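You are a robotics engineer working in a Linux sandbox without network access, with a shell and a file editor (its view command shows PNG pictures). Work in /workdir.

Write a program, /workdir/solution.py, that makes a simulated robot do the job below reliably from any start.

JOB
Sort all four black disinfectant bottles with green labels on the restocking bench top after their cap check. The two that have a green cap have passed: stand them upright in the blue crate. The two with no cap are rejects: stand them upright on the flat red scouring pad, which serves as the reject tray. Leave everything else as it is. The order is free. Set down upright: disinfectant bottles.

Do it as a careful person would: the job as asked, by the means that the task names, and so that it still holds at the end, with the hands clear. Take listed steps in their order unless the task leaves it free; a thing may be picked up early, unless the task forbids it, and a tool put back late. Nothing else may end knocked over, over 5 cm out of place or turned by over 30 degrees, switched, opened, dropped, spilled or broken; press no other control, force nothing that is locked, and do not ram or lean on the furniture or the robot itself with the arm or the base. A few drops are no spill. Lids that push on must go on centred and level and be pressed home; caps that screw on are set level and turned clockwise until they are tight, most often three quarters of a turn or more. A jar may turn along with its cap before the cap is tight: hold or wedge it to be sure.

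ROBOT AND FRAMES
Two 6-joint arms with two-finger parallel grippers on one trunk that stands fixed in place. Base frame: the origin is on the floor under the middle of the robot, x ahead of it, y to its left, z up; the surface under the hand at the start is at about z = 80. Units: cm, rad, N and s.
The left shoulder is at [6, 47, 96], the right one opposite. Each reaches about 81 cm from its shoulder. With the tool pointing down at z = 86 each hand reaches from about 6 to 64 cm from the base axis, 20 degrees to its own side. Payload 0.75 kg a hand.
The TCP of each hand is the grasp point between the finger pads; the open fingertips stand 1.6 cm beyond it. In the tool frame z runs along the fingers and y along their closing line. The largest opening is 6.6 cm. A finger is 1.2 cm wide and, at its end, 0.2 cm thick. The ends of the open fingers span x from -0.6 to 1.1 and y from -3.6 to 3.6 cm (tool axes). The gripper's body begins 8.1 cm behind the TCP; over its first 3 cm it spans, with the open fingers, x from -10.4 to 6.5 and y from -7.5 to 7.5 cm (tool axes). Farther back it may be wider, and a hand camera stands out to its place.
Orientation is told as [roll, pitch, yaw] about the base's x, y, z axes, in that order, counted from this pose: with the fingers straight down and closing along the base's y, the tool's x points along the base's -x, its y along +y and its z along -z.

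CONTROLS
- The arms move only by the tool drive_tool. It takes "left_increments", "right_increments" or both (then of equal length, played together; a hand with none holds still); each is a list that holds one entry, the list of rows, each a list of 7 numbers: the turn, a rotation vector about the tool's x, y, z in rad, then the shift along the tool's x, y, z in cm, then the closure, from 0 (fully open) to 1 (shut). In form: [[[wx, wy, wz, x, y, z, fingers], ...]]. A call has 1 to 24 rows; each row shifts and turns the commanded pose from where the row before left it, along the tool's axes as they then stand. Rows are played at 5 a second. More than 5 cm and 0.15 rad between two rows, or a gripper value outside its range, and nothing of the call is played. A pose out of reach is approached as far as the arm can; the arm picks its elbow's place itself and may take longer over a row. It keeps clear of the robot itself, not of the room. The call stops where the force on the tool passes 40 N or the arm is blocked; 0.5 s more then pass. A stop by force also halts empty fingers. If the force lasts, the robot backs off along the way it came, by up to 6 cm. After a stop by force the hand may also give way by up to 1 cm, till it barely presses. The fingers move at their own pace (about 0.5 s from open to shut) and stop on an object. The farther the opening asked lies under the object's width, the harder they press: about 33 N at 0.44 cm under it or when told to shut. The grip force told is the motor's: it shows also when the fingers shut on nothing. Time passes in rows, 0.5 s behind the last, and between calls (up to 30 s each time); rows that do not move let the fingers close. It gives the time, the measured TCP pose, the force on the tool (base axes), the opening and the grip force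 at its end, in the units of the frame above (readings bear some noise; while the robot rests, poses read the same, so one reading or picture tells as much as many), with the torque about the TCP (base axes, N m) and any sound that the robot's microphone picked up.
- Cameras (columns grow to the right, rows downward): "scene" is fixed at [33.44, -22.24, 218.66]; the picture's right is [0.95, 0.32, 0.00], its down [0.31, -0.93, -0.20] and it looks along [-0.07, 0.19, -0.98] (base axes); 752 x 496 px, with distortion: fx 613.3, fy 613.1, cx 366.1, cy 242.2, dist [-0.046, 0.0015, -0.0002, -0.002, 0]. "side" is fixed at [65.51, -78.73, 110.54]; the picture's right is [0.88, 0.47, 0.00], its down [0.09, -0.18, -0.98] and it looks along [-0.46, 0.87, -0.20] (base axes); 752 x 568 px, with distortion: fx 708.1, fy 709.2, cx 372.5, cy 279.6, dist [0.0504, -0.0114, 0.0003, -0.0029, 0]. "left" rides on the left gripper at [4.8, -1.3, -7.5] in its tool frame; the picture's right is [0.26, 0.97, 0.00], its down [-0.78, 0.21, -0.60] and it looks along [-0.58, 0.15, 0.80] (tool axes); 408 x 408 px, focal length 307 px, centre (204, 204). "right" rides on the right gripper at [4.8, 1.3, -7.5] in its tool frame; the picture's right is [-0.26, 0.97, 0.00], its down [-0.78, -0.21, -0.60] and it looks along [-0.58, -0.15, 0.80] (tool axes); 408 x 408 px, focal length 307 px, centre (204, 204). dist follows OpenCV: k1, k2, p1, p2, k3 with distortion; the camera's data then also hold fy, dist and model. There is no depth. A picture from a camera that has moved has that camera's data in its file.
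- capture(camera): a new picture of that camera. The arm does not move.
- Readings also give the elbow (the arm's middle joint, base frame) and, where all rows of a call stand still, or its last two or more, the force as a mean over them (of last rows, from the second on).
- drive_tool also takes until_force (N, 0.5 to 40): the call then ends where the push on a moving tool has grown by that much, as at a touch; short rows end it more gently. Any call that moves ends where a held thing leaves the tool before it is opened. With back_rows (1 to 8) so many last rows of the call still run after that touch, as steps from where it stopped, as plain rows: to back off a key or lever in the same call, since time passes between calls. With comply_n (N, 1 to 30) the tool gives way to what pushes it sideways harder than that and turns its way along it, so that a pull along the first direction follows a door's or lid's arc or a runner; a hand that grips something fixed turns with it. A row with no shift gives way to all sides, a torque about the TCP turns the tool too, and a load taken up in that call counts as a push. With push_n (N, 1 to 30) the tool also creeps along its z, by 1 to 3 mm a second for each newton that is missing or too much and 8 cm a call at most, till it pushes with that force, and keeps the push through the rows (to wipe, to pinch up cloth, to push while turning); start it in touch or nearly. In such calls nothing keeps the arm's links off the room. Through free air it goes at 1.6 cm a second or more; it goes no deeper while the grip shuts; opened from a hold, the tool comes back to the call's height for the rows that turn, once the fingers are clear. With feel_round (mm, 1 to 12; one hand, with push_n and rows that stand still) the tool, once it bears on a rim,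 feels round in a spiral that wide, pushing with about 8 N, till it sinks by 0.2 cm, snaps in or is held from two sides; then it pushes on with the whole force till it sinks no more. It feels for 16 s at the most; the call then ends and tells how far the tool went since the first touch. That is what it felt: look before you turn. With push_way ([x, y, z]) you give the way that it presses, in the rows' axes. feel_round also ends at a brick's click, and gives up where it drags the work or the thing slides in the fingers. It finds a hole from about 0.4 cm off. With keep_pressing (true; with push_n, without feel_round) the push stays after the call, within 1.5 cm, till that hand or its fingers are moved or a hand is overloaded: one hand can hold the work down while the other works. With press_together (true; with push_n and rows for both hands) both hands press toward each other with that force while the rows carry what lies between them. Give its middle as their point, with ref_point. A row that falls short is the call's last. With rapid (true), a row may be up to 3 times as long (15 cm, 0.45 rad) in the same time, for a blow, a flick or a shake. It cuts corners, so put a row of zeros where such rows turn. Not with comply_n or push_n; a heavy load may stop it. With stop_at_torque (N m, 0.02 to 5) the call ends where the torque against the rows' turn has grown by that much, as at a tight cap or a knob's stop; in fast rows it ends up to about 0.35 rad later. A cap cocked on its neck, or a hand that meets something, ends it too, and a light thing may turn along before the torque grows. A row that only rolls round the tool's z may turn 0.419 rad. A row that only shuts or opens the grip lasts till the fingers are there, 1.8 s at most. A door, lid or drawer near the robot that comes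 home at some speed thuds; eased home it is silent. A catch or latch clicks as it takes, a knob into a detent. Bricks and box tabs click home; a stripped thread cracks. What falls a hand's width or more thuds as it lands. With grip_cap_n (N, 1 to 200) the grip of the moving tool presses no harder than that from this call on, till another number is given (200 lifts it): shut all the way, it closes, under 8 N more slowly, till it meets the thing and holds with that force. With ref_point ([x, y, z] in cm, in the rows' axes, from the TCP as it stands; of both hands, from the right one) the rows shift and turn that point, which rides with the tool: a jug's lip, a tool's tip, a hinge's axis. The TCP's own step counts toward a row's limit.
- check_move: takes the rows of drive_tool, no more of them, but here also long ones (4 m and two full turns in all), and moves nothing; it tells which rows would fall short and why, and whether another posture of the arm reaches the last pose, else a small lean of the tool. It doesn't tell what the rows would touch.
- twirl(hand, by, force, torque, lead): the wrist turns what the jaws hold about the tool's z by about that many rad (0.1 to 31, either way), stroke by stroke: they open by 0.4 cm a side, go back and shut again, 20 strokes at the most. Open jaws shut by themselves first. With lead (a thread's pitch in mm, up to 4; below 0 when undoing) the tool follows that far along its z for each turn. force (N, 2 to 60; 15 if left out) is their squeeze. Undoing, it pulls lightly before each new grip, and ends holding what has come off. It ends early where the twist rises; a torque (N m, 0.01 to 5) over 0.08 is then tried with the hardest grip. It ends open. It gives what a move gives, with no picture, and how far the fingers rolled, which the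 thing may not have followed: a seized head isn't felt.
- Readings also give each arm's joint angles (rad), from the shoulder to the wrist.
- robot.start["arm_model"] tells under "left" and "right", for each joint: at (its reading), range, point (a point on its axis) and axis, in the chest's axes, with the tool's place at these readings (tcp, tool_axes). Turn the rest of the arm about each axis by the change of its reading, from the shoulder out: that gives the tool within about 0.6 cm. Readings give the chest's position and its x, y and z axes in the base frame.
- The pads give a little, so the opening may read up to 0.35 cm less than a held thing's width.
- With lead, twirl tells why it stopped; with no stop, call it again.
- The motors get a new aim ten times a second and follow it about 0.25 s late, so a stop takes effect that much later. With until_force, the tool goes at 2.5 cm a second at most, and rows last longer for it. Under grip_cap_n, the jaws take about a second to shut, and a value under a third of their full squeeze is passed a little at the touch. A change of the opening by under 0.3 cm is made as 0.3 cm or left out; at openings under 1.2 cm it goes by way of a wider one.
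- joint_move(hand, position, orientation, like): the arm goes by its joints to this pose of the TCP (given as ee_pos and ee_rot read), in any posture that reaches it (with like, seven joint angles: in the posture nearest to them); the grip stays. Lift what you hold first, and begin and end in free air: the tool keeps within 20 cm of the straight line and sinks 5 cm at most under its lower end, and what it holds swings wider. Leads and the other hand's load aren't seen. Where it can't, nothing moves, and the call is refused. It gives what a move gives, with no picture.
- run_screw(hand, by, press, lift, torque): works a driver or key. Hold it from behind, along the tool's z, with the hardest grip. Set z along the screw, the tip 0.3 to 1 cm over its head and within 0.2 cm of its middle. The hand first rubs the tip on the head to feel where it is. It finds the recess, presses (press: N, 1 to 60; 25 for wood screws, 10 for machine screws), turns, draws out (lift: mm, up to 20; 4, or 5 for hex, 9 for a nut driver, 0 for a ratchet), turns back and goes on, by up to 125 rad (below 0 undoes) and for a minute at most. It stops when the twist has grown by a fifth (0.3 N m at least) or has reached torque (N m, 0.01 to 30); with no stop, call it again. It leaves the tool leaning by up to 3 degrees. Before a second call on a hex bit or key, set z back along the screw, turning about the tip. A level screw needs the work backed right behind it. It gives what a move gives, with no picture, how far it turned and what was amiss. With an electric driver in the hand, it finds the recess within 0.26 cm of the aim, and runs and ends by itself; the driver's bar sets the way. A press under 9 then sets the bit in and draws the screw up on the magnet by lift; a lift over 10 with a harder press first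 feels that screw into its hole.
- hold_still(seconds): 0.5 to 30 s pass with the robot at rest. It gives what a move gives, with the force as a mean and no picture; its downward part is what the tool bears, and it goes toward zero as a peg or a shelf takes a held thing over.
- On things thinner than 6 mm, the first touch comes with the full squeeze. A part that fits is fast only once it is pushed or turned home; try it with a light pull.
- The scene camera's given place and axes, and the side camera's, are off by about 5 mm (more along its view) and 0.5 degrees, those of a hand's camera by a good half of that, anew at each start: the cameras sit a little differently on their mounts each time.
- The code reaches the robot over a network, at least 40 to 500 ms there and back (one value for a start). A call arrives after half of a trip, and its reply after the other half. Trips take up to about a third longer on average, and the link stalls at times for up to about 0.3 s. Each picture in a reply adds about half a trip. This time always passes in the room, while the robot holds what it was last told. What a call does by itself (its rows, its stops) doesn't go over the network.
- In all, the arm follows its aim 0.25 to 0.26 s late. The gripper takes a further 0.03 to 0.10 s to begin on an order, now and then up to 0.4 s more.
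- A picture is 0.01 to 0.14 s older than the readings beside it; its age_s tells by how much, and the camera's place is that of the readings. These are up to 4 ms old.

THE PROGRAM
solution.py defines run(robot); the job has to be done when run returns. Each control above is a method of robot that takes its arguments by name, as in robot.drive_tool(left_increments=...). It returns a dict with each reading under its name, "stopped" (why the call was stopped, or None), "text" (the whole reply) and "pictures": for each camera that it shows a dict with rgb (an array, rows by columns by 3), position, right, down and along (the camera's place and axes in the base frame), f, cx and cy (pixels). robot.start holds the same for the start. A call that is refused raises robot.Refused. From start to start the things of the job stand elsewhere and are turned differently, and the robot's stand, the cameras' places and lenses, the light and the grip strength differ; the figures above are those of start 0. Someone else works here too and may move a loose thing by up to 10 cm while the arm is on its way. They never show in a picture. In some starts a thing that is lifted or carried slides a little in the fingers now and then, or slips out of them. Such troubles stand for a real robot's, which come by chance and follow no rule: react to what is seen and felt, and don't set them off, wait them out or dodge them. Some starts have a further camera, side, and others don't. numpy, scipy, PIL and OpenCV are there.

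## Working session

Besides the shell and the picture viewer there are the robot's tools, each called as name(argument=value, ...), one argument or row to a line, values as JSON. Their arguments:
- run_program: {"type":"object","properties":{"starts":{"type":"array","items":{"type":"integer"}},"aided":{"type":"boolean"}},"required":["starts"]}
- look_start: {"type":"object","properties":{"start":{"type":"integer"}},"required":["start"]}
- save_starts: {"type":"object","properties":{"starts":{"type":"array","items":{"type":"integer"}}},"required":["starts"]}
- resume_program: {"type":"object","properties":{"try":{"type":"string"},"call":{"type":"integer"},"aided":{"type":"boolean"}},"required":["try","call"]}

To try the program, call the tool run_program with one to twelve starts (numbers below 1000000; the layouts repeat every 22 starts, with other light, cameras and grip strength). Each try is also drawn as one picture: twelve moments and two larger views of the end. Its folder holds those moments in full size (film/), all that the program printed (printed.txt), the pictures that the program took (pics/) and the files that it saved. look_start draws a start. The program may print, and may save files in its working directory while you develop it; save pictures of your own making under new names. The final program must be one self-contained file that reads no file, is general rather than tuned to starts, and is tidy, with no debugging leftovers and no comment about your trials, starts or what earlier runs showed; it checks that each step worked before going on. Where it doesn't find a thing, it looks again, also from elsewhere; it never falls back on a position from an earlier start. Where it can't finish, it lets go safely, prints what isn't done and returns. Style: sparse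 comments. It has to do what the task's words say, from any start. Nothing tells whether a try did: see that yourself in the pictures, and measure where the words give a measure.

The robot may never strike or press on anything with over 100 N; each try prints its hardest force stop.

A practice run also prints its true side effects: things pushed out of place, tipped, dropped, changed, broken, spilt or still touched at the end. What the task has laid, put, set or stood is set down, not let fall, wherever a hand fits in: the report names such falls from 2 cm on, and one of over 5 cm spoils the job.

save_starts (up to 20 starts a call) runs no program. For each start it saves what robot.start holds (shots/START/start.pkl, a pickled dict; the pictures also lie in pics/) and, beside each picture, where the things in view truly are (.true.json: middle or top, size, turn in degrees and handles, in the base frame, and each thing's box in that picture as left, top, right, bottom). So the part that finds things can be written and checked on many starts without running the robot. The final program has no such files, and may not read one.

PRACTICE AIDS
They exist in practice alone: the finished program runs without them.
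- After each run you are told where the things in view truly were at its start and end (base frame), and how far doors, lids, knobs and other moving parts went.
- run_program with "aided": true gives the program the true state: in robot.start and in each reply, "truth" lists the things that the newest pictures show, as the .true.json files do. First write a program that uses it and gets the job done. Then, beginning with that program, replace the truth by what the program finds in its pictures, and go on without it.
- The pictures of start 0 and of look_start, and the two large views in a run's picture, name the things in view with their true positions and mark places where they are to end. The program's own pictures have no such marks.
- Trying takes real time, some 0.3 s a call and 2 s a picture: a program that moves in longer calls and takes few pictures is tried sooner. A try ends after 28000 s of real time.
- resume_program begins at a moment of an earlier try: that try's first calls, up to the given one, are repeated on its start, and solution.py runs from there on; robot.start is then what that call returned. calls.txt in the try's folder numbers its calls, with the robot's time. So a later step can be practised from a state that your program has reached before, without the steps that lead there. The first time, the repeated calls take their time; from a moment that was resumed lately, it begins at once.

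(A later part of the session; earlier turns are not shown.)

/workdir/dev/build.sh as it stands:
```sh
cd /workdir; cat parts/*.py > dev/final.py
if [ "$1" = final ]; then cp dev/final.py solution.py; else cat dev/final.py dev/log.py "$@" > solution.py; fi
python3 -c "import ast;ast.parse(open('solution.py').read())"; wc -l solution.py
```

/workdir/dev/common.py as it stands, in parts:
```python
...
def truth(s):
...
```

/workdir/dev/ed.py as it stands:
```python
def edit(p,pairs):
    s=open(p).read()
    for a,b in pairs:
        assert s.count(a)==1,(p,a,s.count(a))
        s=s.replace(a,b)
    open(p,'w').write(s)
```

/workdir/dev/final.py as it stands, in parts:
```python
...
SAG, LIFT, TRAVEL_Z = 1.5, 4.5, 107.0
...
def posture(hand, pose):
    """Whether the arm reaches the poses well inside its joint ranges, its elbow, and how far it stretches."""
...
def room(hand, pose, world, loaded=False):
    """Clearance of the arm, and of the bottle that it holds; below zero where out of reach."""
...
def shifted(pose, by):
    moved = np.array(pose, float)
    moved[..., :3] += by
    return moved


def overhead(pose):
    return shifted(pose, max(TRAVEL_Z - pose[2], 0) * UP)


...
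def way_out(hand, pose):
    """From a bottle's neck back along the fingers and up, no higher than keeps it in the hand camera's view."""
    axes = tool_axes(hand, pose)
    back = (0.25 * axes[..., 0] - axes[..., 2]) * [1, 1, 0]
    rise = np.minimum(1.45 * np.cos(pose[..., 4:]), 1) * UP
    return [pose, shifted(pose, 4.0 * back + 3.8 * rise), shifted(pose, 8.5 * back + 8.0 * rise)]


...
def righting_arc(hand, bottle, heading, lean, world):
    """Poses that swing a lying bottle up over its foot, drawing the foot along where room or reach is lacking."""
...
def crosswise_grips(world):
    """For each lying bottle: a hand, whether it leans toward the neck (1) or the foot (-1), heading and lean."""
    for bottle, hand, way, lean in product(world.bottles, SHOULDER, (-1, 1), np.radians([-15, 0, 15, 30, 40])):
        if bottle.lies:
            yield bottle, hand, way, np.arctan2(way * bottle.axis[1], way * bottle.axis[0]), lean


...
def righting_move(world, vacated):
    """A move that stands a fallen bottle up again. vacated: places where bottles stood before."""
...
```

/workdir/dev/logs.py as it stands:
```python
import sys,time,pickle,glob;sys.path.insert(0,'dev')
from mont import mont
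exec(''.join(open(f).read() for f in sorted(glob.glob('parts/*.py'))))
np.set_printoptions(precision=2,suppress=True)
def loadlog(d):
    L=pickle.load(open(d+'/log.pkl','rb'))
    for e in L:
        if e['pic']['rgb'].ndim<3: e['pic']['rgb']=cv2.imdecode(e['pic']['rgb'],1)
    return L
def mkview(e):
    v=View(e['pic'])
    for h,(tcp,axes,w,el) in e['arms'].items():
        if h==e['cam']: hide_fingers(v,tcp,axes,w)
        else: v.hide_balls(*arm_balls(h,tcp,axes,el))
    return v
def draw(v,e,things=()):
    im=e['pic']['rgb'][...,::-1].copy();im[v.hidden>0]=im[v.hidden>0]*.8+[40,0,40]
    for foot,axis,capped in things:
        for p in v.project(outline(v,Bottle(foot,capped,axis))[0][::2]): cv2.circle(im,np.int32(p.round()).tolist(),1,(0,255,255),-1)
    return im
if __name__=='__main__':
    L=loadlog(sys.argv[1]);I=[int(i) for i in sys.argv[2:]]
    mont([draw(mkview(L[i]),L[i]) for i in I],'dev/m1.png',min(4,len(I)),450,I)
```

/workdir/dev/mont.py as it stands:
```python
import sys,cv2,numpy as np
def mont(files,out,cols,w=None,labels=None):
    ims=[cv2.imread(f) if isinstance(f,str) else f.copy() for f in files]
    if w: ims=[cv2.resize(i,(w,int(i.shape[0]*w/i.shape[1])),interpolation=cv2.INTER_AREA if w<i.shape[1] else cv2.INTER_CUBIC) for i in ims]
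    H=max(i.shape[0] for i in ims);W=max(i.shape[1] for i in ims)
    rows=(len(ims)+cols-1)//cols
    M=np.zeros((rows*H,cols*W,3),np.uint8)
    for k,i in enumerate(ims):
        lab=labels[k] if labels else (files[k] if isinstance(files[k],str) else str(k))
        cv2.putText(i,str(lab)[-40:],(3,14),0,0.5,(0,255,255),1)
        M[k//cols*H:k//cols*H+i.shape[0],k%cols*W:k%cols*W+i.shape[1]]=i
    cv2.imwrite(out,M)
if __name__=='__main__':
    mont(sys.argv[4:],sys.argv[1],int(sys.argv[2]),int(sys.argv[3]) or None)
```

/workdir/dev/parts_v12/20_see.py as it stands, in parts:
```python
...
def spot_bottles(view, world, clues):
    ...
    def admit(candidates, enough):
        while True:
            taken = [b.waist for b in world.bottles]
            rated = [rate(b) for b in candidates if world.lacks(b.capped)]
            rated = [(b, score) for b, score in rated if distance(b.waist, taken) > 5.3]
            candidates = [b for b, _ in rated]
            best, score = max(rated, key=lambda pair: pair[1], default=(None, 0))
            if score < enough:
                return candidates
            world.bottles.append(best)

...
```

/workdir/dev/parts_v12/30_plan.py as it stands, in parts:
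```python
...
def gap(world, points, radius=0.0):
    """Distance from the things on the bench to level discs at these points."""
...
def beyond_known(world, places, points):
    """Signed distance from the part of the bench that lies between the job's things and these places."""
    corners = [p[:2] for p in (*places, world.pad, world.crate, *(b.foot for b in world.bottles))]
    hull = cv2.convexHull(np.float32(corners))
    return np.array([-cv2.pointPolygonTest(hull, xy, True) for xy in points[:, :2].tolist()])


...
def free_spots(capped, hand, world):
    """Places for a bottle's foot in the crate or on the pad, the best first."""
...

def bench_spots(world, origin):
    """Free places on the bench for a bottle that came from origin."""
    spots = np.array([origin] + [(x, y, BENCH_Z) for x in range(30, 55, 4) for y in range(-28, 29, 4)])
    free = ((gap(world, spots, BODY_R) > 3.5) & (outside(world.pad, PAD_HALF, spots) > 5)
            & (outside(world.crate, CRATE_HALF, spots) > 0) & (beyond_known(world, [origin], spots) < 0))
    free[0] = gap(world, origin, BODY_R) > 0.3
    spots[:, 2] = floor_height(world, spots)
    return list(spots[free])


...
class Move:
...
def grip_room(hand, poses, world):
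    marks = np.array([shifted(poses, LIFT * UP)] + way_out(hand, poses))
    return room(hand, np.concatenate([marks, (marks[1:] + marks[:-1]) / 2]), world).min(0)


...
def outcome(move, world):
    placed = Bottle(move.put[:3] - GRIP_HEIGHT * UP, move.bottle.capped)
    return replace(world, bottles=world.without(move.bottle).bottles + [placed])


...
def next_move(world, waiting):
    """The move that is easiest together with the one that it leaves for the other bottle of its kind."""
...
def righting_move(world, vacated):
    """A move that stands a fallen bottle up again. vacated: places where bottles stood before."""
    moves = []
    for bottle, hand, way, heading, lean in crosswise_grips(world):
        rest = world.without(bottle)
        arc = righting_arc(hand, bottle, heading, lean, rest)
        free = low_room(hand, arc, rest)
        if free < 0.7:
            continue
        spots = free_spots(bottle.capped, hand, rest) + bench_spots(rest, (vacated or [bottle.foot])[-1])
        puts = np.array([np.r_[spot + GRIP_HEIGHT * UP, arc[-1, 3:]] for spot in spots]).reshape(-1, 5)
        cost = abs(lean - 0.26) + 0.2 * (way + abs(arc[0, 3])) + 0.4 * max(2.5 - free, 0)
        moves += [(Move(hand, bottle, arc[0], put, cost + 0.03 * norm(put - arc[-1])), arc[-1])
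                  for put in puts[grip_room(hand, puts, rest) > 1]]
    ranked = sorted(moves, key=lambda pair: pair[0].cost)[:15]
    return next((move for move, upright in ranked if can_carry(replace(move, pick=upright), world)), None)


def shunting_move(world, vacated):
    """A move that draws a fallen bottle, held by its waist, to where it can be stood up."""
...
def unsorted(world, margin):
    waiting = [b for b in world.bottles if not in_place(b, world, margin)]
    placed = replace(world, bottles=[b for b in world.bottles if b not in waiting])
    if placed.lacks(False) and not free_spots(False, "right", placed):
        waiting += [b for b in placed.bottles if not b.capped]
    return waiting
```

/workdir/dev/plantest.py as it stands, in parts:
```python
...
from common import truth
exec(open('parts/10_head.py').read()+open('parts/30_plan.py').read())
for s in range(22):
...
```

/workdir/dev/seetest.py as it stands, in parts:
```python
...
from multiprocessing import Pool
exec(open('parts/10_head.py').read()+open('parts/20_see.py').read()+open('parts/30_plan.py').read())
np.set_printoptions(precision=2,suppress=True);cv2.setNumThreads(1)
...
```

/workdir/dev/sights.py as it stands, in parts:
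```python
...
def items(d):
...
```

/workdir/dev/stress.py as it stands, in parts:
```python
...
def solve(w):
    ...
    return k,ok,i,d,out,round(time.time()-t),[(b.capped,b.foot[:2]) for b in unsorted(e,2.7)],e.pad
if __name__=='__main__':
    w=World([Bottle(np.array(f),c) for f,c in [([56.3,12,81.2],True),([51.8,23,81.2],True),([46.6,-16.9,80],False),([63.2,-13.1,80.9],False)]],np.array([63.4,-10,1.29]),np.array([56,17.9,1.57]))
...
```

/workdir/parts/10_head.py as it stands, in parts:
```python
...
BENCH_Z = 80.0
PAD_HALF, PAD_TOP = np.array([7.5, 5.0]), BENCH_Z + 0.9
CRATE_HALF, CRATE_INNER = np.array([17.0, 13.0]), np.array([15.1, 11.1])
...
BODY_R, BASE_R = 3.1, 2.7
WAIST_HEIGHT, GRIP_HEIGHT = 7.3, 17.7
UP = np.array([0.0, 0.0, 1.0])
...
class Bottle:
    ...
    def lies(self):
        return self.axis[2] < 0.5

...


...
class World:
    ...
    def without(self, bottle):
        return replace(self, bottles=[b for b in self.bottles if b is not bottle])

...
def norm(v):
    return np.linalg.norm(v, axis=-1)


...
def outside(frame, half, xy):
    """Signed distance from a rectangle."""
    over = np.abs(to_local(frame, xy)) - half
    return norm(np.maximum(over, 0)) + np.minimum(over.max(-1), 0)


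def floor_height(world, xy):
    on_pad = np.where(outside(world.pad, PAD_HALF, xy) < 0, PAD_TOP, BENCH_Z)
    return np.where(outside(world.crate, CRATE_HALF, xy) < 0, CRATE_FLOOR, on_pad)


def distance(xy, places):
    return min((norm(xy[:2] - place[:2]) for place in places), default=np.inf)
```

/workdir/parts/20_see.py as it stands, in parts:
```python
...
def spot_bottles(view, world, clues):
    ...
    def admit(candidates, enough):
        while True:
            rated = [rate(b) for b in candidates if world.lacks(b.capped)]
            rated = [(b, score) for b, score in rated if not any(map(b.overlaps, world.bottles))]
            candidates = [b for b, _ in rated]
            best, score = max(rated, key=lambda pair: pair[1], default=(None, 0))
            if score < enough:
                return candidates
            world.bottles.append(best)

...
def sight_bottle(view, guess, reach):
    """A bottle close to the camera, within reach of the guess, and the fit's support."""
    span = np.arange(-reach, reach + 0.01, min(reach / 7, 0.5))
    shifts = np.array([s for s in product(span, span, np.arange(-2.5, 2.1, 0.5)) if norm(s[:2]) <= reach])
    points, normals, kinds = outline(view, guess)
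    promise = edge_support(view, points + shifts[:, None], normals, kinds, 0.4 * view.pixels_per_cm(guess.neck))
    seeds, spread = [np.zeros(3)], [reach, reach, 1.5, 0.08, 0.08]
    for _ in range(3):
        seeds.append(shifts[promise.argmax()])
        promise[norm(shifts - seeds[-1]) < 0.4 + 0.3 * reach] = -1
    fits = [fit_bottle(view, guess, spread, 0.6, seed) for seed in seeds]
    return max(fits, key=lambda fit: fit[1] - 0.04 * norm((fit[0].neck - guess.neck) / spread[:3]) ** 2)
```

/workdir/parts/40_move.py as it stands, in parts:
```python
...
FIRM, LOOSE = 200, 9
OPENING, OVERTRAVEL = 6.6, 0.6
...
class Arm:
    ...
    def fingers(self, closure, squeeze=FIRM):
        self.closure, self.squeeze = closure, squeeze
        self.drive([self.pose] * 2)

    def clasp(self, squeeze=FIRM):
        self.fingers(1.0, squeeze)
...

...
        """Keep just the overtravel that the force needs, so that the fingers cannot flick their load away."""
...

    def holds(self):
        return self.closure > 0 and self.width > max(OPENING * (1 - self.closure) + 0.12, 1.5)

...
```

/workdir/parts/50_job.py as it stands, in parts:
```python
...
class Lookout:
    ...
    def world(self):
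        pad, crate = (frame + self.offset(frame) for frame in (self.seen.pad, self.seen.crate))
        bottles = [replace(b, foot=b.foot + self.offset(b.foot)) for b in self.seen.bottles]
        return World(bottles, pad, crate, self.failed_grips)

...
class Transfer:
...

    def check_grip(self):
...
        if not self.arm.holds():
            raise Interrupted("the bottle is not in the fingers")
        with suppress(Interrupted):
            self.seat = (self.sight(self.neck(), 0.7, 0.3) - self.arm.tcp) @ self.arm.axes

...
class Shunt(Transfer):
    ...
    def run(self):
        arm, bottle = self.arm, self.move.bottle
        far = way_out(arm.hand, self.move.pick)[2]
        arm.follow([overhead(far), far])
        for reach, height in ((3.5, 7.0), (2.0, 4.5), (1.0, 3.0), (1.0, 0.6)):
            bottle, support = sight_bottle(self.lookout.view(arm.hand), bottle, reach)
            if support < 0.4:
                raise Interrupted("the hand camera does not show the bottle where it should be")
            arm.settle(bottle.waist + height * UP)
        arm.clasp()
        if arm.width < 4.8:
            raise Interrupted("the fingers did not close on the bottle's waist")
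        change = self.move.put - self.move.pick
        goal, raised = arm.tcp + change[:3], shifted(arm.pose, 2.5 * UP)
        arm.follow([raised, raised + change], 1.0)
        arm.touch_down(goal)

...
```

```bash
cd /workdir && cat > dev/e1.py <<'EOF'
import sys;sys.path.insert(0,'dev')
from ed import edit
edit('parts/40_move.py',[
("""    def clasp(self, squeeze=FIRM):
        \"\"\"Grip with no more overtravel than the force needs, so that the fingers cannot flick their load away.\"\"\"
        self.fingers(1.0, squeeze)
        if self.holds():
            self.fingers(1 - (self.width - OVERTRAVEL) / OPENING, squeeze)
""","""    def clasp(self, squeeze=FIRM):
        self.fingers(1.0, squeeze)
        self.trim_grip()

    def trim_grip(self):
        \"\"\"Keep just the overtravel that the force needs, so that the fingers cannot flick their load away.\"\"\"
        closure = 1 - (self.width - OVERTRAVEL) / OPENING
        if self.holds() and abs(closure - self.closure) > 0.03:
            self.fingers(closure, self.squeeze)
"""),
])
edit('parts/50_job.py',[
("""    def check_grip(self):
""","""    def check_grip(self):
        self.arm.trim_grip()
"""),
])
edit('parts/10_head.py',[
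("""        return self.axis[2] < 0.5
""","""        return self.axis[2] < 0.5

    def overlaps(self, other):
        mine, theirs = (b.waist + np.outer([-4, 0, 4], b.axis) for b in (self, other))
        return min(distance(point, theirs) for point in mine) < 5.3
"""),
])
edit('parts/20_see.py',[
("""            taken = [b.waist for b in world.bottles]
""",""),
("if distance(b.waist, taken) > 5.3]","if not any(map(b.overlaps, world.bottles))]"),
])
EOF
grep -c "def trim_grip" parts/40_move.py; python3 dev/e1.py; sh dev/build.sh
```

```text
0
1395 solution.py
```

run_program(
  starts=[171,169,164,105,126,106],
)

```text
start 171: the program ran to its end; ended at 244 s after 168 calls; force stops 0; side effects: none; picture: runs/037_start171/film.png
truly, at the start (base frame, cm): pine disinfectant bottle middle [34.3, 30.0, 89.3], turned 170.0 degrees; crate top [54.6, 22.0, 81.2], turned -90.0 degrees; pine disinfectant bottle middle [32.6, 5.0, 89.3], turned 63.0 degrees; pine disinfectant bottle middle [35.4, -14.8, 89.3], turned -61.0 degrees; scouring pad middle [59.5, -17.3, 80.5], turned 124.0 degrees; pine disinfectant bottle middle [39.0, -27.9, 89.3], turned -2.0 degrees; pine disinfectant cap middle [32.6, 5.0, 97.9], turned 63.0 degrees; pine disinfectant cap middle [34.3, 30.0, 97.9], turned 170.0 degrees; plastic crate middle [54.6, 22.0, 86.0], turned -90.0 degrees
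truly, at the end (base frame, cm): pine disinfectant bottle middle [54.5, 26.7, 90.5], turned 178.0 degrees; crate top [54.6, 22.0, 81.2], turned -90.0 degrees; pine disinfectant bottle middle [49.9, 16.2, 90.5], turned 92.0 degrees; pine disinfectant bottle middle [56.1, -14.9, 90.1], turned -81.0 degrees; scouring pad middle [59.5, -17.3, 80.4], turned 124.0 degrees; pine disinfectant bottle middle [61.4, -20.6, 90.1], turned -5.0 degrees; pine disinfectant cap middle [54.5, 26.7, 99.1], turned 178.0 degrees; bathroom cleaner cap middle [60.0, -60.0, 104.0], turned -95.0 degrees; pine disinfectant cap middle [49.9, 16.2, 99.1], turned 92.0 degrees; bathroom cleaner bottle middle [60.0, -60.0, 92.1], turned -95.0 degrees
truly, parts that move: kitchen scale tare button slides from 0 (shut) to 2 (open) mm: -0 at the start, -0 to -0 on the way, -0 at the end; print key slides from 0 (shut) to 4 (open) mm: -0 at the start, -0 to -0 on the way, -0 at the end; clear key slides from 0 (shut) to 4 (open) mm: -0 at the start, -0 to -0 on the way, -0 at the end; checker power switch turns from 8 (shut) to -8 (open) degrees: -8 at the start, -8 to -8 on the way, -8 at the end; floor soap pump slides from 0 (shut) to 30 (open) mm: -0 at the start, -0 to -0 on the way, -0 at the end
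Looking again: stopped in row 8 (left hand): the held thing left the tool; the commanded pose is now the measured one
The capped bottles stand in the crate and the open ones on the pad.

start 169: the program ran to its end; ended at 280 s after 174 calls; force stops 0; side effects: none; picture: runs/037_start169/film.png
truly, at the start (base frame, cm): pine disinfectant bottle middle [26.7, 11.4, 89.3], turned 72.0 degrees; crate top [52.3, 17.0, 81.2], turned -90.0 degrees; pine disinfectant bottle middle [34.3, -5.3, 89.3], turned -18.0 degrees; pine disinfectant bottle middle [35.4, -15.9, 89.3], turned 63.0 degrees; scouring pad middle [51.4, -23.4, 80.5], turned -124.0 degrees; pine disinfectant bottle middle [28.4, -37.6, 89.3], turned 98.0 degrees; pine disinfectant cap middle [26.7, 11.4, 97.9], turned 72.0 degrees; pine disinfectant cap middle [34.3, -5.3, 97.9], turned -18.0 degrees; plastic crate middle [52.3, 17.0, 86.0], turned -90.0 degrees
truly, at the end (base frame, cm): pine disinfectant bottle middle [52.3, 22.4, 90.5], turned 104.0 degrees; crate top [52.3, 17.0, 81.2], turned -90.0 degrees; pine disinfectant bottle middle [51.9, 11.3, 90.5], turned 10.0 degrees; pine disinfectant bottle middle [54.2, -21.0, 90.1], turned 50.0 degrees; scouring pad middle [51.5, -23.4, 80.4], turned -123.0 degrees; pine disinfectant bottle middle [48.7, -26.0, 90.1], turned 102.0 degrees; bathroom cleaner cap middle [55.0, -65.0, 104.0], turned -95.0 degrees; pine disinfectant cap middle [52.3, 22.4, 99.1], turned 104.0 degrees; bathroom cleaner bottle middle [55.0, -65.0, 92.1], turned -95.0 degrees
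truly, parts that move: kitchen scale tare button slides from 0 (shut) to 2 (open) mm: -0 at the start, -0 to -0 on the way, -0 at the end; print key slides from 0 (shut) to 4 (open) mm: -0 at the start, -0 to -0 on the way, -0 at the end; clear key slides from 0 (shut) to 4 (open) mm: -0 at the start, -0 to -0 on the way, -0 at the end; checker power switch turns from 8 (shut) to -8 (open) degrees: -8 at the start, -8 to -8 on the way, -8 at the end; floor soap pump slides from 0 (shut) to 30 (open) mm: -0 at the start, -0 to -0 on the way, -0 at the end
Looking again: stopped in row 8 (left hand): the held thing left the tool; the commanded pose is now the measured one
The capped bottles stand in the crate and the open ones on the pad.

start 164: the program ran to its end; ended at 497 s after 251 calls; force stops 0; side effects: pine tipped; pine was dropped, not set down; picture: runs/037_start164/film.png
truly, at the start (base frame, cm): pine disinfectant bottle middle [32.8, 10.2, 89.3], turned -45.0 degrees; crate top [57.9, 7.3, 81.2], turned 91.0 degrees; pine disinfectant bottle middle [39.5, -2.2, 89.3], turned -75.0 degrees; pine disinfectant bottle middle [34.8, -19.3, 89.3], turned -104.0 degrees; scouring pad middle [61.8, -37.1, 80.5], turned -82.0 degrees; pine disinfectant bottle middle [49.9, -25.4, 89.3], turned -180.0 degrees; pine disinfectant cap middle [32.8, 10.2, 97.9], turned -45.0 degrees; pine disinfectant cap middle [39.5, -2.2, 97.9], turned -75.0 degrees; plastic crate middle [57.9, 7.3, 86.0], turned 91.0 degrees; bathroom cleaner cap middle [60.0, -65.0, 104.0], turned -95.0 degrees
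truly, at the end (base frame, cm): pine disinfectant bottle middle [53.0, 16.4, 90.5], turned -25.0 degrees; crate top [58.0, 7.3, 81.2], turned 91.0 degrees; pine disinfectant bottle middle [44.5, -16.0, 83.0], turned -149.0 degrees; pine disinfectant bottle middle [61.3, -32.8, 90.1], turned -134.0 degrees; scouring pad middle [61.8, -37.1, 80.4], turned -82.0 degrees; pine disinfectant bottle middle [60.4, -40.3, 90.1], turned 166.0 degrees; bathroom cleaner cap middle [60.0, -65.0, 104.0], turned -95.0 degrees; pine disinfectant cap middle [53.0, 16.4, 99.1], turned -25.0 degrees; pine disinfectant cap middle [49.1, -23.3, 82.9], turned -149.0 degrees
truly, parts that move: kitchen scale tare button slides from 0 (shut) to 2 (open) mm: -0 at the start, -0 to -0 on the way, -0 at the end; print key slides from 0 (shut) to 4 (open) mm: -0 at the start, -0 to -0 on the way, -0 at the end; clear key slides from 0 (shut) to 4 (open) mm: -0 at the start, -0 to -0 on the way, -0 at the end; floor soap pump slides from 0 (shut) to 30 (open) mm: -0 at the start, -0 to -0 on the way, -0 at the end; checker power switch turns from 8 (shut) to -8 (open) degrees: -8 at the start, -8 to -8 on the way, -8 at the end
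Looking again: stopped in row 2 (right hand): the held thing left the tool; the commanded pose is now the measured one
Looking again: stopped in row 7 (left hand): the held thing left the tool; the commanded pose is now the measured one
Looking again: the hand camera does not show the bottle where it should be
Looking again: stopped in row 5 (left hand): the held thing left the tool; the commanded pose is now the measured one
Looking again: the hand camera does not show the bottle where it should be
Not done: the capped bottle at [39.7 -7.8] is not in the crate.

start 105: the program ran to its end; ended at 252 s after 174 calls; force stops 0; side effects: none; picture: runs/037_start105/film.png
truly, at the start (base frame, cm): pine disinfectant bottle middle [34.3, 30.0, 89.3], turned 170.0 degrees; crate top [54.6, 22.0, 81.2], turned -90.0 degrees; pine disinfectant bottle middle [32.6, 5.0, 89.3], turned 63.0 degrees; pine disinfectant bottle middle [35.4, -14.8, 89.3], turned -61.0 degrees; scouring pad middle [59.5, -17.3, 80.5], turned 124.0 degrees; pine disinfectant bottle middle [39.0, -27.9, 89.3], turned -2.0 degrees; pine disinfectant cap middle [32.6, 5.0, 97.9], turned 63.0 degrees; pine disinfectant cap middle [34.3, 30.0, 97.9], turned 170.0 degrees; plastic crate middle [54.6, 22.0, 86.0], turned -90.0 degrees
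truly, at the end (base frame, cm): pine disinfectant bottle middle [49.6, 16.0, 90.5], turned 165.0 degrees; crate top [54.6, 22.0, 81.2], turned -90.0 degrees; pine disinfectant bottle middle [54.4, 27.1, 90.5], turned 98.0 degrees; pine disinfectant bottle middle [56.8, -15.0, 90.0], turned -77.0 degrees; scouring pad middle [59.5, -17.3, 80.4], turned 124.0 degrees; pine disinfectant bottle middle [62.1, -20.5, 90.0], turned -8.0 degrees; pine disinfectant cap middle [54.4, 27.1, 99.1], turned 98.0 degrees; bathroom cleaner cap middle [60.0, -60.0, 104.0], turned -95.0 degrees; pine disinfectant cap middle [49.6, 16.0, 99.1], turned 165.0 degrees; bathroom cleaner bottle middle [60.0, -60.0, 92.1], turned -95.0 degrees
truly, parts that move: kitchen scale tare button slides from 0 (shut) to 2 (open) mm: -0 at the start, -0 to -0 on the way, -0 at the end; print key slides from 0 (shut) to 4 (open) mm: -0 at the start, -0 to -0 on the way, -0 at the end; clear key slides from 0 (shut) to 4 (open) mm: -0 at the start, -0 to -0 on the way, -0 at the end; checker power switch turns from 8 (shut) to -8 (open) degrees: -8 at the start, -8 to -8 on the way, -8 at the end; floor soap pump slides from 0 (shut) to 30 (open) mm: -0 at the start, -0 to -0 on the way, -0 at the end
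Looking again: stopped in row 2 (right hand): the held thing left the tool; the commanded pose is now the measured one
The capped bottles stand in the crate and the open ones on the pad.

start 126: the program ran to its end; ended at 265 s after 174 calls; force stops 0; side effects: none; picture: runs/037_start126/film.png
truly, at the start (base frame, cm): pine disinfectant bottle middle [44.0, 5.4, 89.3], turned 13.0 degrees; crate top [59.2, 29.9, 81.2], turned 157.0 degrees; pine disinfectant bottle middle [29.2, -9.5, 89.3], turned 176.0 degrees; pine disinfectant bottle middle [38.0, -14.3, 89.3], turned 57.0 degrees; scouring pad middle [54.7, -7.2, 80.5], turned 9.0 degrees; pine disinfectant bottle middle [40.0, -27.9, 89.3], turned 16.0 degrees; pine disinfectant cap middle [44.0, 5.4, 97.9], turned 13.0 degrees; pine disinfectant cap middle [29.2, -9.5, 97.9], turned 176.0 degrees; plastic crate middle [59.2, 29.9, 86.0], turned 157.0 degrees
truly, at the end (base frame, cm): pine disinfectant bottle middle [53.7, 32.1, 90.5], turned 43.0 degrees; crate top [59.2, 29.9, 81.2], turned 157.0 degrees; pine disinfectant bottle middle [62.2, 24.2, 90.5], turned -143.0 degrees; pine disinfectant bottle middle [51.1, -9.1, 90.0], turned 45.0 degrees; scouring pad middle [54.7, -7.2, 80.4], turned 9.0 degrees; pine disinfectant bottle middle [58.2, -5.7, 90.0], turned 30.0 degrees; bathroom cleaner cap middle [55.0, -60.0, 104.0], turned -95.0 degrees; pine disinfectant cap middle [53.7, 32.1, 99.1], turned 43.0 degrees; bathroom cleaner bottle middle [55.0, -60.0, 92.1], turned -95.0 degrees; toilet cleaner cap middle [56.4, -72.2, 101.1], turned -85.0 degrees; pine disinfectant cap middle [62.2, 24.2, 99.1], turned -143.0 degrees
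truly, parts that move: print key slides from 0 (shut) to 4 (open) mm: -0 at the start, -0 to -0 on the way, -0 at the end; kitchen scale tare button slides from 0 (shut) to 2 (open) mm: -0 at the start, -0 to -0 on the way, -0 at the end; clear key slides from 0 (shut) to 4 (open) mm: -0 at the start, -0 to -0 on the way, -0 at the end; checker power switch turns from 8 (shut) to -8 (open) degrees: -8 at the start, -8 to -8 on the way, -8 at the end; floor soap pump slides from 0 (shut) to 30 (open) mm: -0 at the start, -0 to -0 on the way, -0 at the end
Looking again: stopped in row 10 (left hand): the held thing left the tool; the commanded pose is now the measured one
The capped bottles stand in the crate and the open ones on the pad.

start 106: the program ran to its end; ended at 287 s after 181 calls; force stops 0; side effects: none; picture: runs/037_start106/film.png
truly, at the start (base frame, cm): pine disinfectant bottle middle [32.8, 6.4, 89.3], turned 119.0 degrees; crate top [63.4, 24.8, 81.2], turned 21.0 degrees; pine disinfectant bottle middle [35.7, -12.1, 89.3], turned -70.0 degrees; pine disinfectant bottle middle [49.0, -17.2, 89.3], turned -88.0 degrees; scouring pad middle [69.0, -25.7, 80.5], turned -11.0 degrees; pine disinfectant bottle middle [40.2, -32.9, 89.3], turned 122.0 degrees; pine disinfectant cap middle [32.8, 6.4, 97.9], turned 119.0 degrees; pine disinfectant cap middle [35.7, -12.1, 97.9], turned -70.0 degrees
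truly, at the end (base frame, cm): pine disinfectant bottle middle [53.8, 26.5, 90.5], turned 152.0 degrees; crate top [63.4, 24.8, 81.2], turned 21.0 degrees; pine disinfectant bottle middle [69.0, 27.7, 90.5], turned -24.0 degrees; pine disinfectant bottle middle [65.0, -26.3, 90.1], turned -89.0 degrees; scouring pad middle [69.1, -25.7, 80.4], turned -11.0 degrees; pine disinfectant bottle middle [72.8, -26.5, 90.1], turned 116.0 degrees; pine disinfectant cap middle [53.8, 26.5, 99.1], turned 152.0 degrees; bathroom cleaner cap middle [60.0, -65.0, 104.0], turned -95.0 degrees
truly, parts that move: kitchen scale tare button slides from 0 (shut) to 2 (open) mm: -0 at the start, -0 to -0 on the way, -0 at the end; print key slides from 0 (shut) to 4 (open) mm: -0 at the start, -0 to -0 on the way, -0 at the end; clear key slides from 0 (shut) to 4 (open) mm: -0 at the start, -0 to -0 on the way, -0 at the end; checker power switch turns from 8 (shut) to -8 (open) degrees: -8 at the start, -8 to -8 on the way, -8 at the end; floor soap pump slides from 0 (shut) to 30 (open) mm: -0 at the start, -0 to -0 on the way, -0 at the end; checker wall switch turns from 8 (shut) to -8 (open) degrees: -8 at the start, -8 to -8 on the way, -8 at the end; label printer lid turns from 0 (shut) to 105 (open) degrees: -0 at the start, -0 to -0 on the way, -0 at the end
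Looking again: stopped in row 3 (right hand): the held thing left the tool; the commanded pose is now the measured one
The capped bottles stand in the crate and the open ones on the pad.
```

```bash
cd /workdir; n=$(grep -n '^move' runs/037_start164/trace.txt | sed -n 4p | cut -d: -f1); tail -n +$n runs/037_start164/trace.txt | sed 's/ pad\[.*//; s/o\[[^]]*80.9\]//g' | cut -c1-150
```

```text
move left [39.64 -1.66 97.7   0.    0.44] [53.46 16.38 98.9   0.    0.44]
  sight 35 [39.83 -2.14 96.91] moved [ 0.19 -0.48 -0.79] tool [-2.14 -0.08 10.1 ] axis [-2.6 -2.7] w 6.59
  glance C[33.2 10.  80. ]  
  sight 37 [39.44 -1.95 97.69] moved [-0.39  0.19  0.78] tool [-0.59 -0.05  3.68] axis [-0.7 -1.9] w 6.59
  sight 38 [39.59 -2.22 97.54] moved [ 0.15 -0.27 -0.15] tool [-0.4  -0.14  0.8 ] axis [-2.2 -4.3] w 6.59
  tie [39.84 -2.43 80.  ] [-0.25  0.21]
  sight 39 [ 39.6   -1.99 101.06] moved [ 0.18 -0.1  -0.48] tool [-0.34  0.1   1.05] axis [-1.  -2.5] w 3.42
  carried [ 39.61  -2.01 102.2 ] neck [ 39.6   -1.99 101.06] F [-12.4  18.6 -13.2]
  glance C[33.2 10.  80. ]  
  !! carry_to stopped in row 7 (left hand): the held thing left the tool; the commanded pose is now the measured one
survey C[33.1 10.2 80. ]   C[34.2  0.2 83.1]LIES176
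move right [16.3   1.91 83.1  -1.44  0.52] [39.59 -2.22 97.7  -1.07  0.52]
  weak 42 0.32
  !! sight the hand camera does not show the bottle where it should be
survey C[33.1 10.1 80. ]   C[34.4 -0.3 83.1]LIES174
move right [16.54  1.78 83.1  -1.46  0.52] [39.59 -2.22 97.7  -1.08  0.52]
  sight 44 [16.68  1.62 86.54] moved [ 0.15 -0.16  3.44] tool [-3.36 -0.72  6.72] axis [-57.2  -0.9] w 6.59
  glance C[33.1 10.1 80. ]  
  sight 46 [16.95  1.3  86.18] moved [ 0.27 -0.33 -0.36] tool [-0.61 -0.29  5.06] axis [-57.2  -1.2] w 6.59
  sight 47 [16.83  1.11 85.71] moved [-0.12 -0.18 -0.47] tool [-0.05 -0.06  0.84] axis [-57.2  -3.2] w 6.59
  sight 48 [16.85  1.1  85.65] moved [ 0.02 -0.02 -0.06] tool [-0.15 -0.07  0.6 ] axis [-57.   -1.8] w 6.59
  weak 49 0.42
  sight 49 [ 33.11   2.03 101.18] moved [-0.19  0.14  0.44] tool [-0.39  0.12  0.03] axis [ 0.1 -0.9] w 3.36
  carried [ 33.39   1.84 102.2 ] neck [ 33.11   2.03 101.18] F [ -4.5 -12.7 -12.6]
  glance C[33.1 10.1 80. ]  
  weak 51 0.44
  sight 51 [ 39.3   -2.26 100.77] moved [ 0.13 -0.2  -0.11] tool [-0.47 -0.05  0.21] axis [-0.8 -2. ] w 3.34
  carried [ 39.59  -2.22 102.2 ] neck [ 39.3   -2.26 100.77] F [ -7.3 -13.7 -12.7]
  glance C[33.1 10.1 80. ]  
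  down [ 0.06 -0.14  1.03] F [ 8.9 20.   9.9]
  sight 53 [41.83 -4.78 98.95] moved [ 2.34 -1.27  0.39] tool [-2.83 -0.97  1.11] axis [-1.1 -1.8] w 6.59
  tie [42.3  -5.89 80.  ] [-0.47  1.11]
survey C[42.3 -5.9 80. ] C[33.1 10.1 80. ]  
move left [32.86 10.61 97.7   0.    0.44] [53.45 16.26 98.9   0.    0.44]
  sight 55 [32.79 10.84 97.9 ] moved [-0.08  0.23  0.2 ] tool [-1.71  0.05  9.36] axis [-1.9 -0.8] w 6.56
  glance C[42.3 -5.9 80. ]  
  sight 57 [32.76 10.62 97.76] moved [-0.03 -0.22 -0.14] tool [-1.03 -0.04  5.26] axis [-1.4 -1.2] w 6.56
  sight 58 [33.04 10.06 97.22] moved [ 0.29 -0.56 -0.54] tool [-0.78 -0.12  1.14] axis [-1.7 -3.3] w 6.56
  sight 59 [33.02 10.1  97.3 ] moved [-0.02  0.04  0.08] tool [-0.27  0.02  0.43] axis [-2.2 -2.7] w 6.56
  tie [33.12 10.13 80.  ] [-0.11 -0.03]
  sight 60 [ 32.92  10.36 100.65] moved [-0.06  0.23  0.23] tool [-0.23  0.09  0.25] axis [-1.  -2.7] w 3.42
  carried [ 33.07   9.99 102.2 ] neck [ 32.92  10.36 100.65] F [  1.1   0.2 -13.3]
  glance C[42.3 -5.9 80. ]  
  sight 62 [ 39.78  13.94 114.27] moved [-0.21  0.08  0.17] tool [-0.11 -0.01  0.02] axis [-0.2 -3.2] w 3.42
  carried [ 40.   14.  114.2] neck [ 39.78  13.94 114.27] F [-15.1  13.  -17.7]
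  sight 63 [ 50.14  17.7  113.82] moved [ 0.13 -0.08 -0.13] tool [-0.19 -0.01  0.2 ] axis [-1.4 -3.4] w 3.42
  carried [ 50.   18.  114.2] neck [ 50.14  17.7  113.82] F [-21.6  13.2 -20.3]
  sight 64 [ 53.99  14.17 106.06] moved [ 0.07 -0.05 -0.19] tool [-0.2  -0.01  0.4 ] axis [-0.8 -3.7] w 3.42
  carried [ 54.   14.  106.2] neck [ 53.99  14.17 106.06] F [1.5 0.3 3. ]
  sight 65 [ 53.41  15.85 101.05] moved [-0.12  0.11  0.18] tool [-0.11  0.02  0.17] axis [-0.5 -4.3] w 3.42
  carried [ 53.49  16.12 103.4 ] neck [ 53.36  15.96 102.06] F [ -1.4   1.4 -13.3]
  glance C[42.3 -5.9 80. ]  
  down [-0.04  0.07  0.31] F [ 18.3 -11.8   6. ]
  sight 67 [52.99 16.39 98.81] moved [-0.41  0.25  0.02] tool [ 0.32  0.01 -0.02] axis [ 0.6 -4.1] w 6.59
  tie [53.24 16.74 81.2 ] [-0.25 -0.35]
survey C[42.3 -5.9 80. ] C[53.2 16.7 81.2]  
move left [41.94 -5.15 97.7   0.    0.79] [53.75  1.21 98.9   0.    0.79]
  sight 69 [41.78 -5.56 97.66] moved [-0.16 -0.41 -0.04] tool [-0.1  -0.41 11.09] axis [-1.2 -1.2] w 6.59
  glance C[53.2 16.7 81.2]  
  sight 71 [41.71 -5.83 97.58] moved [-0.07 -0.27 -0.08] tool [ 0.15 -0.24  5.31] axis [-2.4 -1.4] w 6.59
  sight 72 [41.91 -6.32 97.45] moved [ 0.2  -0.49 -0.14] tool [-0.56 -0.06  0.85] axis [-2.1 -2.6] w 6.59
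  sight 73 [41.91 -6.27 97.42] moved [-0.01  0.05 -0.03] tool [-0.23  0.07  0.43] axis [-1.8 -2.5] w 6.59
  tie [42.3  -5.91 80.  ] [-0.4  -0.36]
  sight 74 [41.9  -6.46 99.59] moved [ 0.14 -0.04 -0.16] tool [-0.33  0.09  0.62] axis [-3.2 -3.1] w 3.47
  carried [ 41.9   -6.37 102.2 ] neck [ 41.91  -6.48 100.79] F [ -3.9   7.3 -13.1]
  glance C[53.2 16.7 81.2]  
  sight 76 [ 38.26  -6.22 103.5 ] moved [-0.02  0.2   0.09] tool [-0.25  0.17  0.43] axis [-2.6 -3.3] w 3.47
  carried [ 38.   -6.  106.2] neck [ 38.12  -6.08 104.82] F [ -0.3   2.4 -14.2]
  !! carry_to stopped in row 5 (left hand): the held thing left the tool; the commanded pose is now the measured one
survey C[53.3 16.8 81.2]   C[40.1 -8.2 83.1]LIES-59
move right [ 43.48 -14.04  83.1    1.39   0.52] [ 37.48 -14.04  83.1    1.3    0.52]
  weak 80 0.38
survey C[40.  -8.2 83.1]LIES-58 C[53.2 16.8 81.2]  
survey C[40.1 -8.2 83.1]LIES-59 C[53.3 16.8 81.2]  
survey C[40.  -8.2 83.1]LIES-59 C[53.2 16.9 81.2]  
```

```bash
cd /workdir && cp -r parts dev/parts_v13; cat > dev/t13.py <<'EOF'
import sys;sys.path.insert(0,'dev')
from logs import *
h=np.radians(-59)
b=Bottle(np.array([39.8,-8.4,83.1]),True,np.array([np.cos(h),np.sin(h),0]))
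w=World([Bottle(np.array([53,16.4,81.2]),True),Bottle(np.array([61.3,-32.8,80.9]),False),Bottle(np.array([60.4,-40.3,80.9]),False),b],np.array([61.8,-37.1,np.radians(-82)]),np.array([58,7.3,np.radians(91)]))
for bottle,hand,way,heading,lean in crosswise_grips(w):
    if hand=='left': continue
    rest=w.without(b);arc=righting_arc(hand,b,heading,lean,rest)
    away=way_out(hand,arc[0]);P=np.array([overhead(away[2]),*away[:0:-1],*arc,shifted(arc[-1],LIFT*UP)])
    print(way,round(lean,2),arc[-1],room(hand,P,rest).round(0),posture(hand,P)[2].max().round())
print(righting_move(w,[np.array([41.9,-6.3,80])]))
L=loadlog('runs/037_start164');mont([draw(mkview(L[i]),L[i]) for i in (42,51,53,79,80)],'dev/m1.png',5,330,[42,51,53,79,80])
EOF
python3 dev/t13.py; grep -A1 '  down' runs/02[2-5]*/trace.txt | grep -v '^--' | cut -c1-140 | head -12
```

```text
-1 -0.26 [ 41.29 -10.89  97.7    1.31  -0.26] [13.  7.  3.  1.  4.  7.  8.  7.  5.  4.  9.] 58.0
-1 0.0 [39.23 -7.46 97.7   1.24  0.  ] [-1.  5.  5.  4.  6.  8.  6.  5.  4.  5.  9.] 58.0
-1 0.26 [38.2  -5.74 97.7   1.2   0.26] [-1.  2.  3.  4.  5.  8.  5.  4.  5.  6.  9.] 58.0
-1 0.52 [38.2  -5.74 97.7   1.2   0.52] [-1. -2.  0.  1.  4.  6.  5.  4.  5.  6.  9.] 58.0
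-1 0.7 [38.2  -5.74 97.7   1.2   0.7 ] [-1. -3. -2.  0.  2.  5.  5.  4.  5.  6. 10.] 58.0
1 -0.26 [38.2  -5.74 97.7  -1.94 -0.26] [14.  1.  0. -0.  1.  4.  5.  4.  5.  6. 10.] 58.0
1 0.0 [39.23 -7.46 97.7  -1.9   0.  ] [16.  5.  3.  2.  3.  6.  6.  4.  4.  5.  9.] 58.0
1 0.26 [ 41.29 -10.89  97.7   -1.83   0.26] [16.  5.  4.  5.  6.  7.  8.  7.  5.  4.  9.] 58.0
1 0.52 [ 42.84 -13.46  97.7   -1.77   0.52] [15.  3.  2.  4.  5.  6.  7.  9.  7.  4.  9.] 58.0
1 0.7 [ 42.84 -13.46  97.7   -1.77   0.7 ] [15.  2.  1.  2.  4.  5.  6.  7.  7.  5.  9.] 58.0
None
runs/024_start105/trace.txt:  down [ 0.21 -0.07  0.17] F [14.2 -5.6 13.5]
runs/024_start105/trace.txt-  sight 24 [54.18 26.78 99.21] moved [-0.23  0.16  0.21] tool [-0.03  0.06  0.18] axis [-2.3  0.1] w 6.6
runs/024_start105/trace.txt:  down [-0.03  0.03  0.39] F [ 19.2 -16.3  10.2]
runs/024_start105/trace.txt-  sight 40 [49.79 15.97 99.25] moved [0.   0.96 0.09] tool [-0.12  0.95  1.09] axis [-2.4 -1.3] w 6.54
runs/025_start126/trace.txt:  down [ 0.39 -0.3  -0.11] F [ 5.3 -6.3 13.4]
runs/025_start126/trace.txt-survey C[30.2 -9.4 80. ] o[59.  -4.7 80.9] o[52.7 -8.5 80.9] C[43.6  1.8 83.1]LIES126 pad[55.95 -6.89  0.17] cra
runs/025_start126/trace.txt:  down [-0.04  0.06  0.36] F [ 18.  -21.5   6.5]
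runs/025_start126/trace.txt-  sight 22 [42.48  3.06 98.12] moved [ 0.57 -0.87  0.12] tool [-1.51 -0.1   0.88] axis [-0.8  1.4] w 6.58
runs/025_start126/trace.txt:  down [ 0.16  0.05 -0.06] F [15.6 -5.7 12.6]
runs/025_start126/trace.txt-  sight 34 [54.5  32.27 99.06] moved [ 0.38  0.4  -0.15] tool [-0.27  0.47  0.55] axis [0.6 1.4] w 6.59
runs/025_start126/trace.txt:  down [ 0.04  0.   -0.2 ] F [23.4 -9.8  8. ]
runs/025_start126/trace.txt-  sight 48 [62.37 24.63 99.23] moved [-0.28  0.39 -0.01] tool [0.11 0.23 0.45] axis [1.2 0.2] w 6.6
```

View /workdir/dev/m1.png

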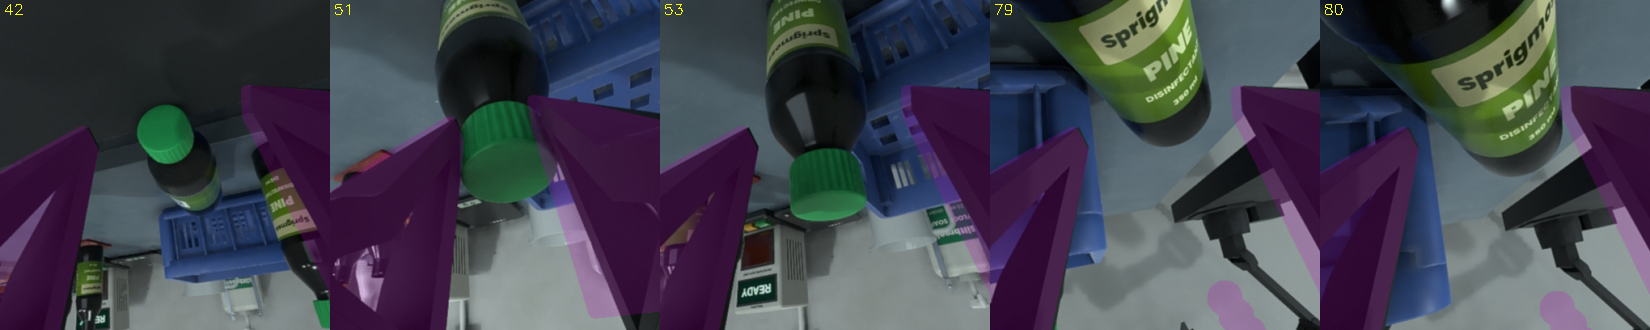

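```bash
cd /workdir && cat > dev/cover.py <<'EOF'
import sys;sys.path.insert(0,'dev')
from stress import *
def case(k):
    rg=np.random.default_rng(k);T=truth(k%22)
    w=World([Bottle(np.r_[xy,80.],c) for xy,c in T['bottles']],T['pad'].copy(),T['crate'].copy());vac=[]
    for n in range(2+rg.integers(2)):
        m=next_move(w,unsorted(w,2.7));vac.append(m.bottle.foot);w=outcome(m,w)
    m=next_move(w,unsorted(w,2.7));vac.append(m.bottle.foot);rest=w.without(m.bottle)
    while True:
        h=rg.uniform(0,6.3);ax=np.r_[np.cos(h),np.sin(h),0]
        f=m.pick[:3]+rg.uniform(0,.8)*(m.put-m.pick)[:3]+rg.normal(0,4,3);f[2]=floor_height(w,f)+BODY_R
        pts=f+np.arange(1,17,2.)[:,None]*ax
        if gap(rest,pts,np.where(np.arange(1,17,2)<14,BODY_R,1.8)).min()>0.05 and (f+7*ax)[0]>22: break
    w=replace(rest,bottles=rest.bottles+[Bottle(f,True,ax)]);t=time.time()
    m=righting_move(w,vac);r='right' if m else 'shunt' if shunting_move(w,vac) else 'NONE'
    if m and not solve(outcome(m,w))[0]: r='STUCK'
    return k,r,'crate' if f[2]>83.5 else 'bench',f,round(np.degrees(h)),round(time.time()-t)
if __name__=='__main__':
    from collections import Counter
    R=Pool(2).map(case,range(int(sys.argv[1])),1)
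    if len(sys.argv)>2:
        for r in R:
            if r[1].isupper(): print(*r)
    print(sorted(Counter((r[2],r[1]) for r in R).items()))
EOF
time python3 dev/cover.py 132
cat > dev/e1.py <<'EOF'
import sys;sys.path.insert(0,'dev')
from ed import edit
edit('parts/30_plan.py',[
('''def bench_spots(world, origin):
    """Free places on the bench for a bottle that came from origin."""
    spots = np.array([origin] + [(x, y, BENCH_Z) for x in range(30, 55, 4) for y in range(-28, 29, 4)])
    free = ((gap(world, spots, BODY_R) > 3.5) & (outside(world.pad, PAD_HALF, spots) > 5)
            & (outside(world.crate, CRATE_HALF, spots) > 0) & (beyond_known(world, [origin], spots) < 0))
    free[0] = gap(world, origin, BODY_R) > 0.3
''','''def bench_spots(world, *origins):
    """Free places for a bottle: the origins, where bottles have been, and the bench between them and the rest."""
    spots = np.array([*origins] + [(x, y, BENCH_Z) for x in range(30, 55, 4) for y in range(-28, 29, 4)])
    free = ((gap(world, spots, BODY_R) > 3.5) & (outside(world.pad, PAD_HALF, spots) > 5)
            & (outside(world.crate, CRATE_HALF, spots) > 0) & (beyond_known(world, origins, spots) < 0))
    free[:len(origins)] = gap(world, np.array(origins), BODY_R) > 0.3
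'''),
("""        spots = free_spots(bottle.capped, hand, rest) + bench_spots(rest, (vacated or [bottle.foot])[-1])
        puts = np.array([np.r_[spot + GRIP_HEIGHT * UP, arc[-1, 3:]] for spot in spots]).reshape(-1, 5)
        cost = abs(lean - 0.26) + 0.2 * (way + abs(arc[0, 3])) + 0.4 * max(2.5 - free, 0)
        moves += [(Move(hand, bottle, arc[0], put, cost + 0.03 * norm(put - arc[-1])), arc[-1])
                  for put in puts[grip_room(hand, puts, rest) > 1]]
""","""        spots = np.reshape(free_spots(bottle.capped, hand, rest)
                           + bench_spots(rest, arc[-1, :3] - GRIP_HEIGHT * UP, *vacated), (-1, 3))
        puts = np.c_[spots + GRIP_HEIGHT * UP, np.tile(arc[-1, 3:], (len(spots), 1))]
        costs = (abs(lean - 0.26) + 0.2 * (way + abs(arc[0, 3])) + 0.4 * max(2.5 - free, 0)
                 + 0.03 * norm(puts - arc[-1]) + 0.1 * np.maximum(3.5 - gap(rest, spots, BODY_R), 0)
                 + 0.1 * np.maximum(beyond_known(rest, vacated, spots), 0))
        moves += [(Move(hand, bottle, arc[0], puts[i], costs[i]), arc[-1])
                  for i in np.flatnonzero(grip_room(hand, puts, rest) > 1)]
"""),
])
edit('parts/20_see.py',[
("""    shifts = np.array([s for s in product(span, span, np.arange(-2.5, 2.1, 0.5)) if norm(s[:2]) <= reach])
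""","""    heights = np.arange(-2.5, 3.6 if guess.lies else 2.1, 0.5)
    shifts = np.array([s for s in product(span, span, heights) if norm(s[:2]) <= reach])
""")])
edit('parts/50_job.py',[("            if support < 0.4:","            if support < (0.4 if reach > 2 else 0.25):")])
EOF
python3 dev/e1.py; time python3 dev/cover.py 132 v
```

```text
[(('bench', 'NONE'), 14), (('bench', 'right'), 93), (('bench', 'shunt'), 13), (('crate', 'NONE'), 11), (('crate', 'right'), 1)]
Still running in the background as job /tmp/bash_jobs.1000/cddf465bd49d (pid 10245).
real	5m42.932s
user	10m13.447s
sys	0m3.996s
```

```bash
J=/tmp/bash_jobs.1000/cddf465bd49d; while [ ! -f $J/rc ]; do sleep 5; done; cat $J/stdout; tail -4 $J/stderr
```

```text
[(('bench', 'NONE'), 14), (('bench', 'right'), 93), (('bench', 'shunt'), 13), (('crate', 'NONE'), 11), (('crate', 'right'), 1)]
0 NONE bench [30.9  0.6 83.1] 97 0
5 NONE bench [44.4 10.2 83.1] 292 0
22 NONE crate [40.6 12.8 84.3] 18 0
44 NONE bench [33.6 -3.7 83.1] 305 0
45 NONE bench [37.3 15.  83.1] 287 0
47 NONE crate [46.7 30.  84.3] 22 0
55 NONE bench [41.4 -6.8 83.1] 314 1
57 NONE crate [63.  35.6 84.3] 278 0
61 NONE crate [46.7 33.1 84.3] 338 0
68 NONE crate [52.3 27.9 84.3] 270 0
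70 NONE crate [51.  12.  84.3] 100 0
74 NONE crate [43.7 19.9 84.3] 347 0
76 NONE crate [49.2  4.2 84.3] 356 0
94 NONE crate [45.1 27.6 84.3] 285 0
101 NONE bench [42.7 21.3 83.1] 246 0
102 NONE bench [35.1 13.7 83.1] 294 0
103 NONE bench [32.1  1.4 83.1] 81 0
105 NONE crate [49.5 31.2 84.3] 319 0
110 NONE bench [30.1  0.5 83.1] 96 1
118 NONE crate [44.5 22.7 84.3] 28 0
121 NONE bench [42.4 14.7 83.1] 259 0
124 NONE bench [37.1  3.9 83.1] 349 0
126 NONE bench [53.8 10.4 83.1] 340 0
127 NONE bench [34.9  0.9 83.1] 76 0
[(('bench', 'NONE'), 13), (('bench', 'right'), 93), (('bench', 'shunt'), 14), (('crate', 'NONE'), 11), (('crate', 'right'), 1)]

real	5m47.836s
user	10m20.042s
sys	0m3.788s
```

```bash
cd /workdir && python3 dev/t13.py | tail -1 | cut -c1-260; grep joint_move runs/037_start164/calls.txt; sh dev/build.sh
```

```text
None
2 5.7 s joint_move
4 10.1 s joint_move
66 121.2 s joint_move
121 227.7 s joint_move
235 449.4 s joint_move
1399 solution.py
```

```bash
cd /workdir && sed -i 's/print(righting_move(w,\[np.array(\[41.9,-6.3,80\])\]))/print(righting_move(w,list(np.array([[34.8,-19.3,80],[49.9,-25.4,80],[39.5,-2.2,80],[32.8,10.2,80],[41.9,-6.3,80]]))))/' dev/t13.py; python3 dev/t13.py | tail -1 | cut -c100-300
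```

```text
.86,  0.  ])), pick=array([ 48.92, -23.57,  83.1 ,  -1.53,   0.26]), put=array([ 38.  , -16.  ,  97.7 ,  -1.83,   0.26]), cost=np.float64(0.6901773782378802), by_waist=False)
```

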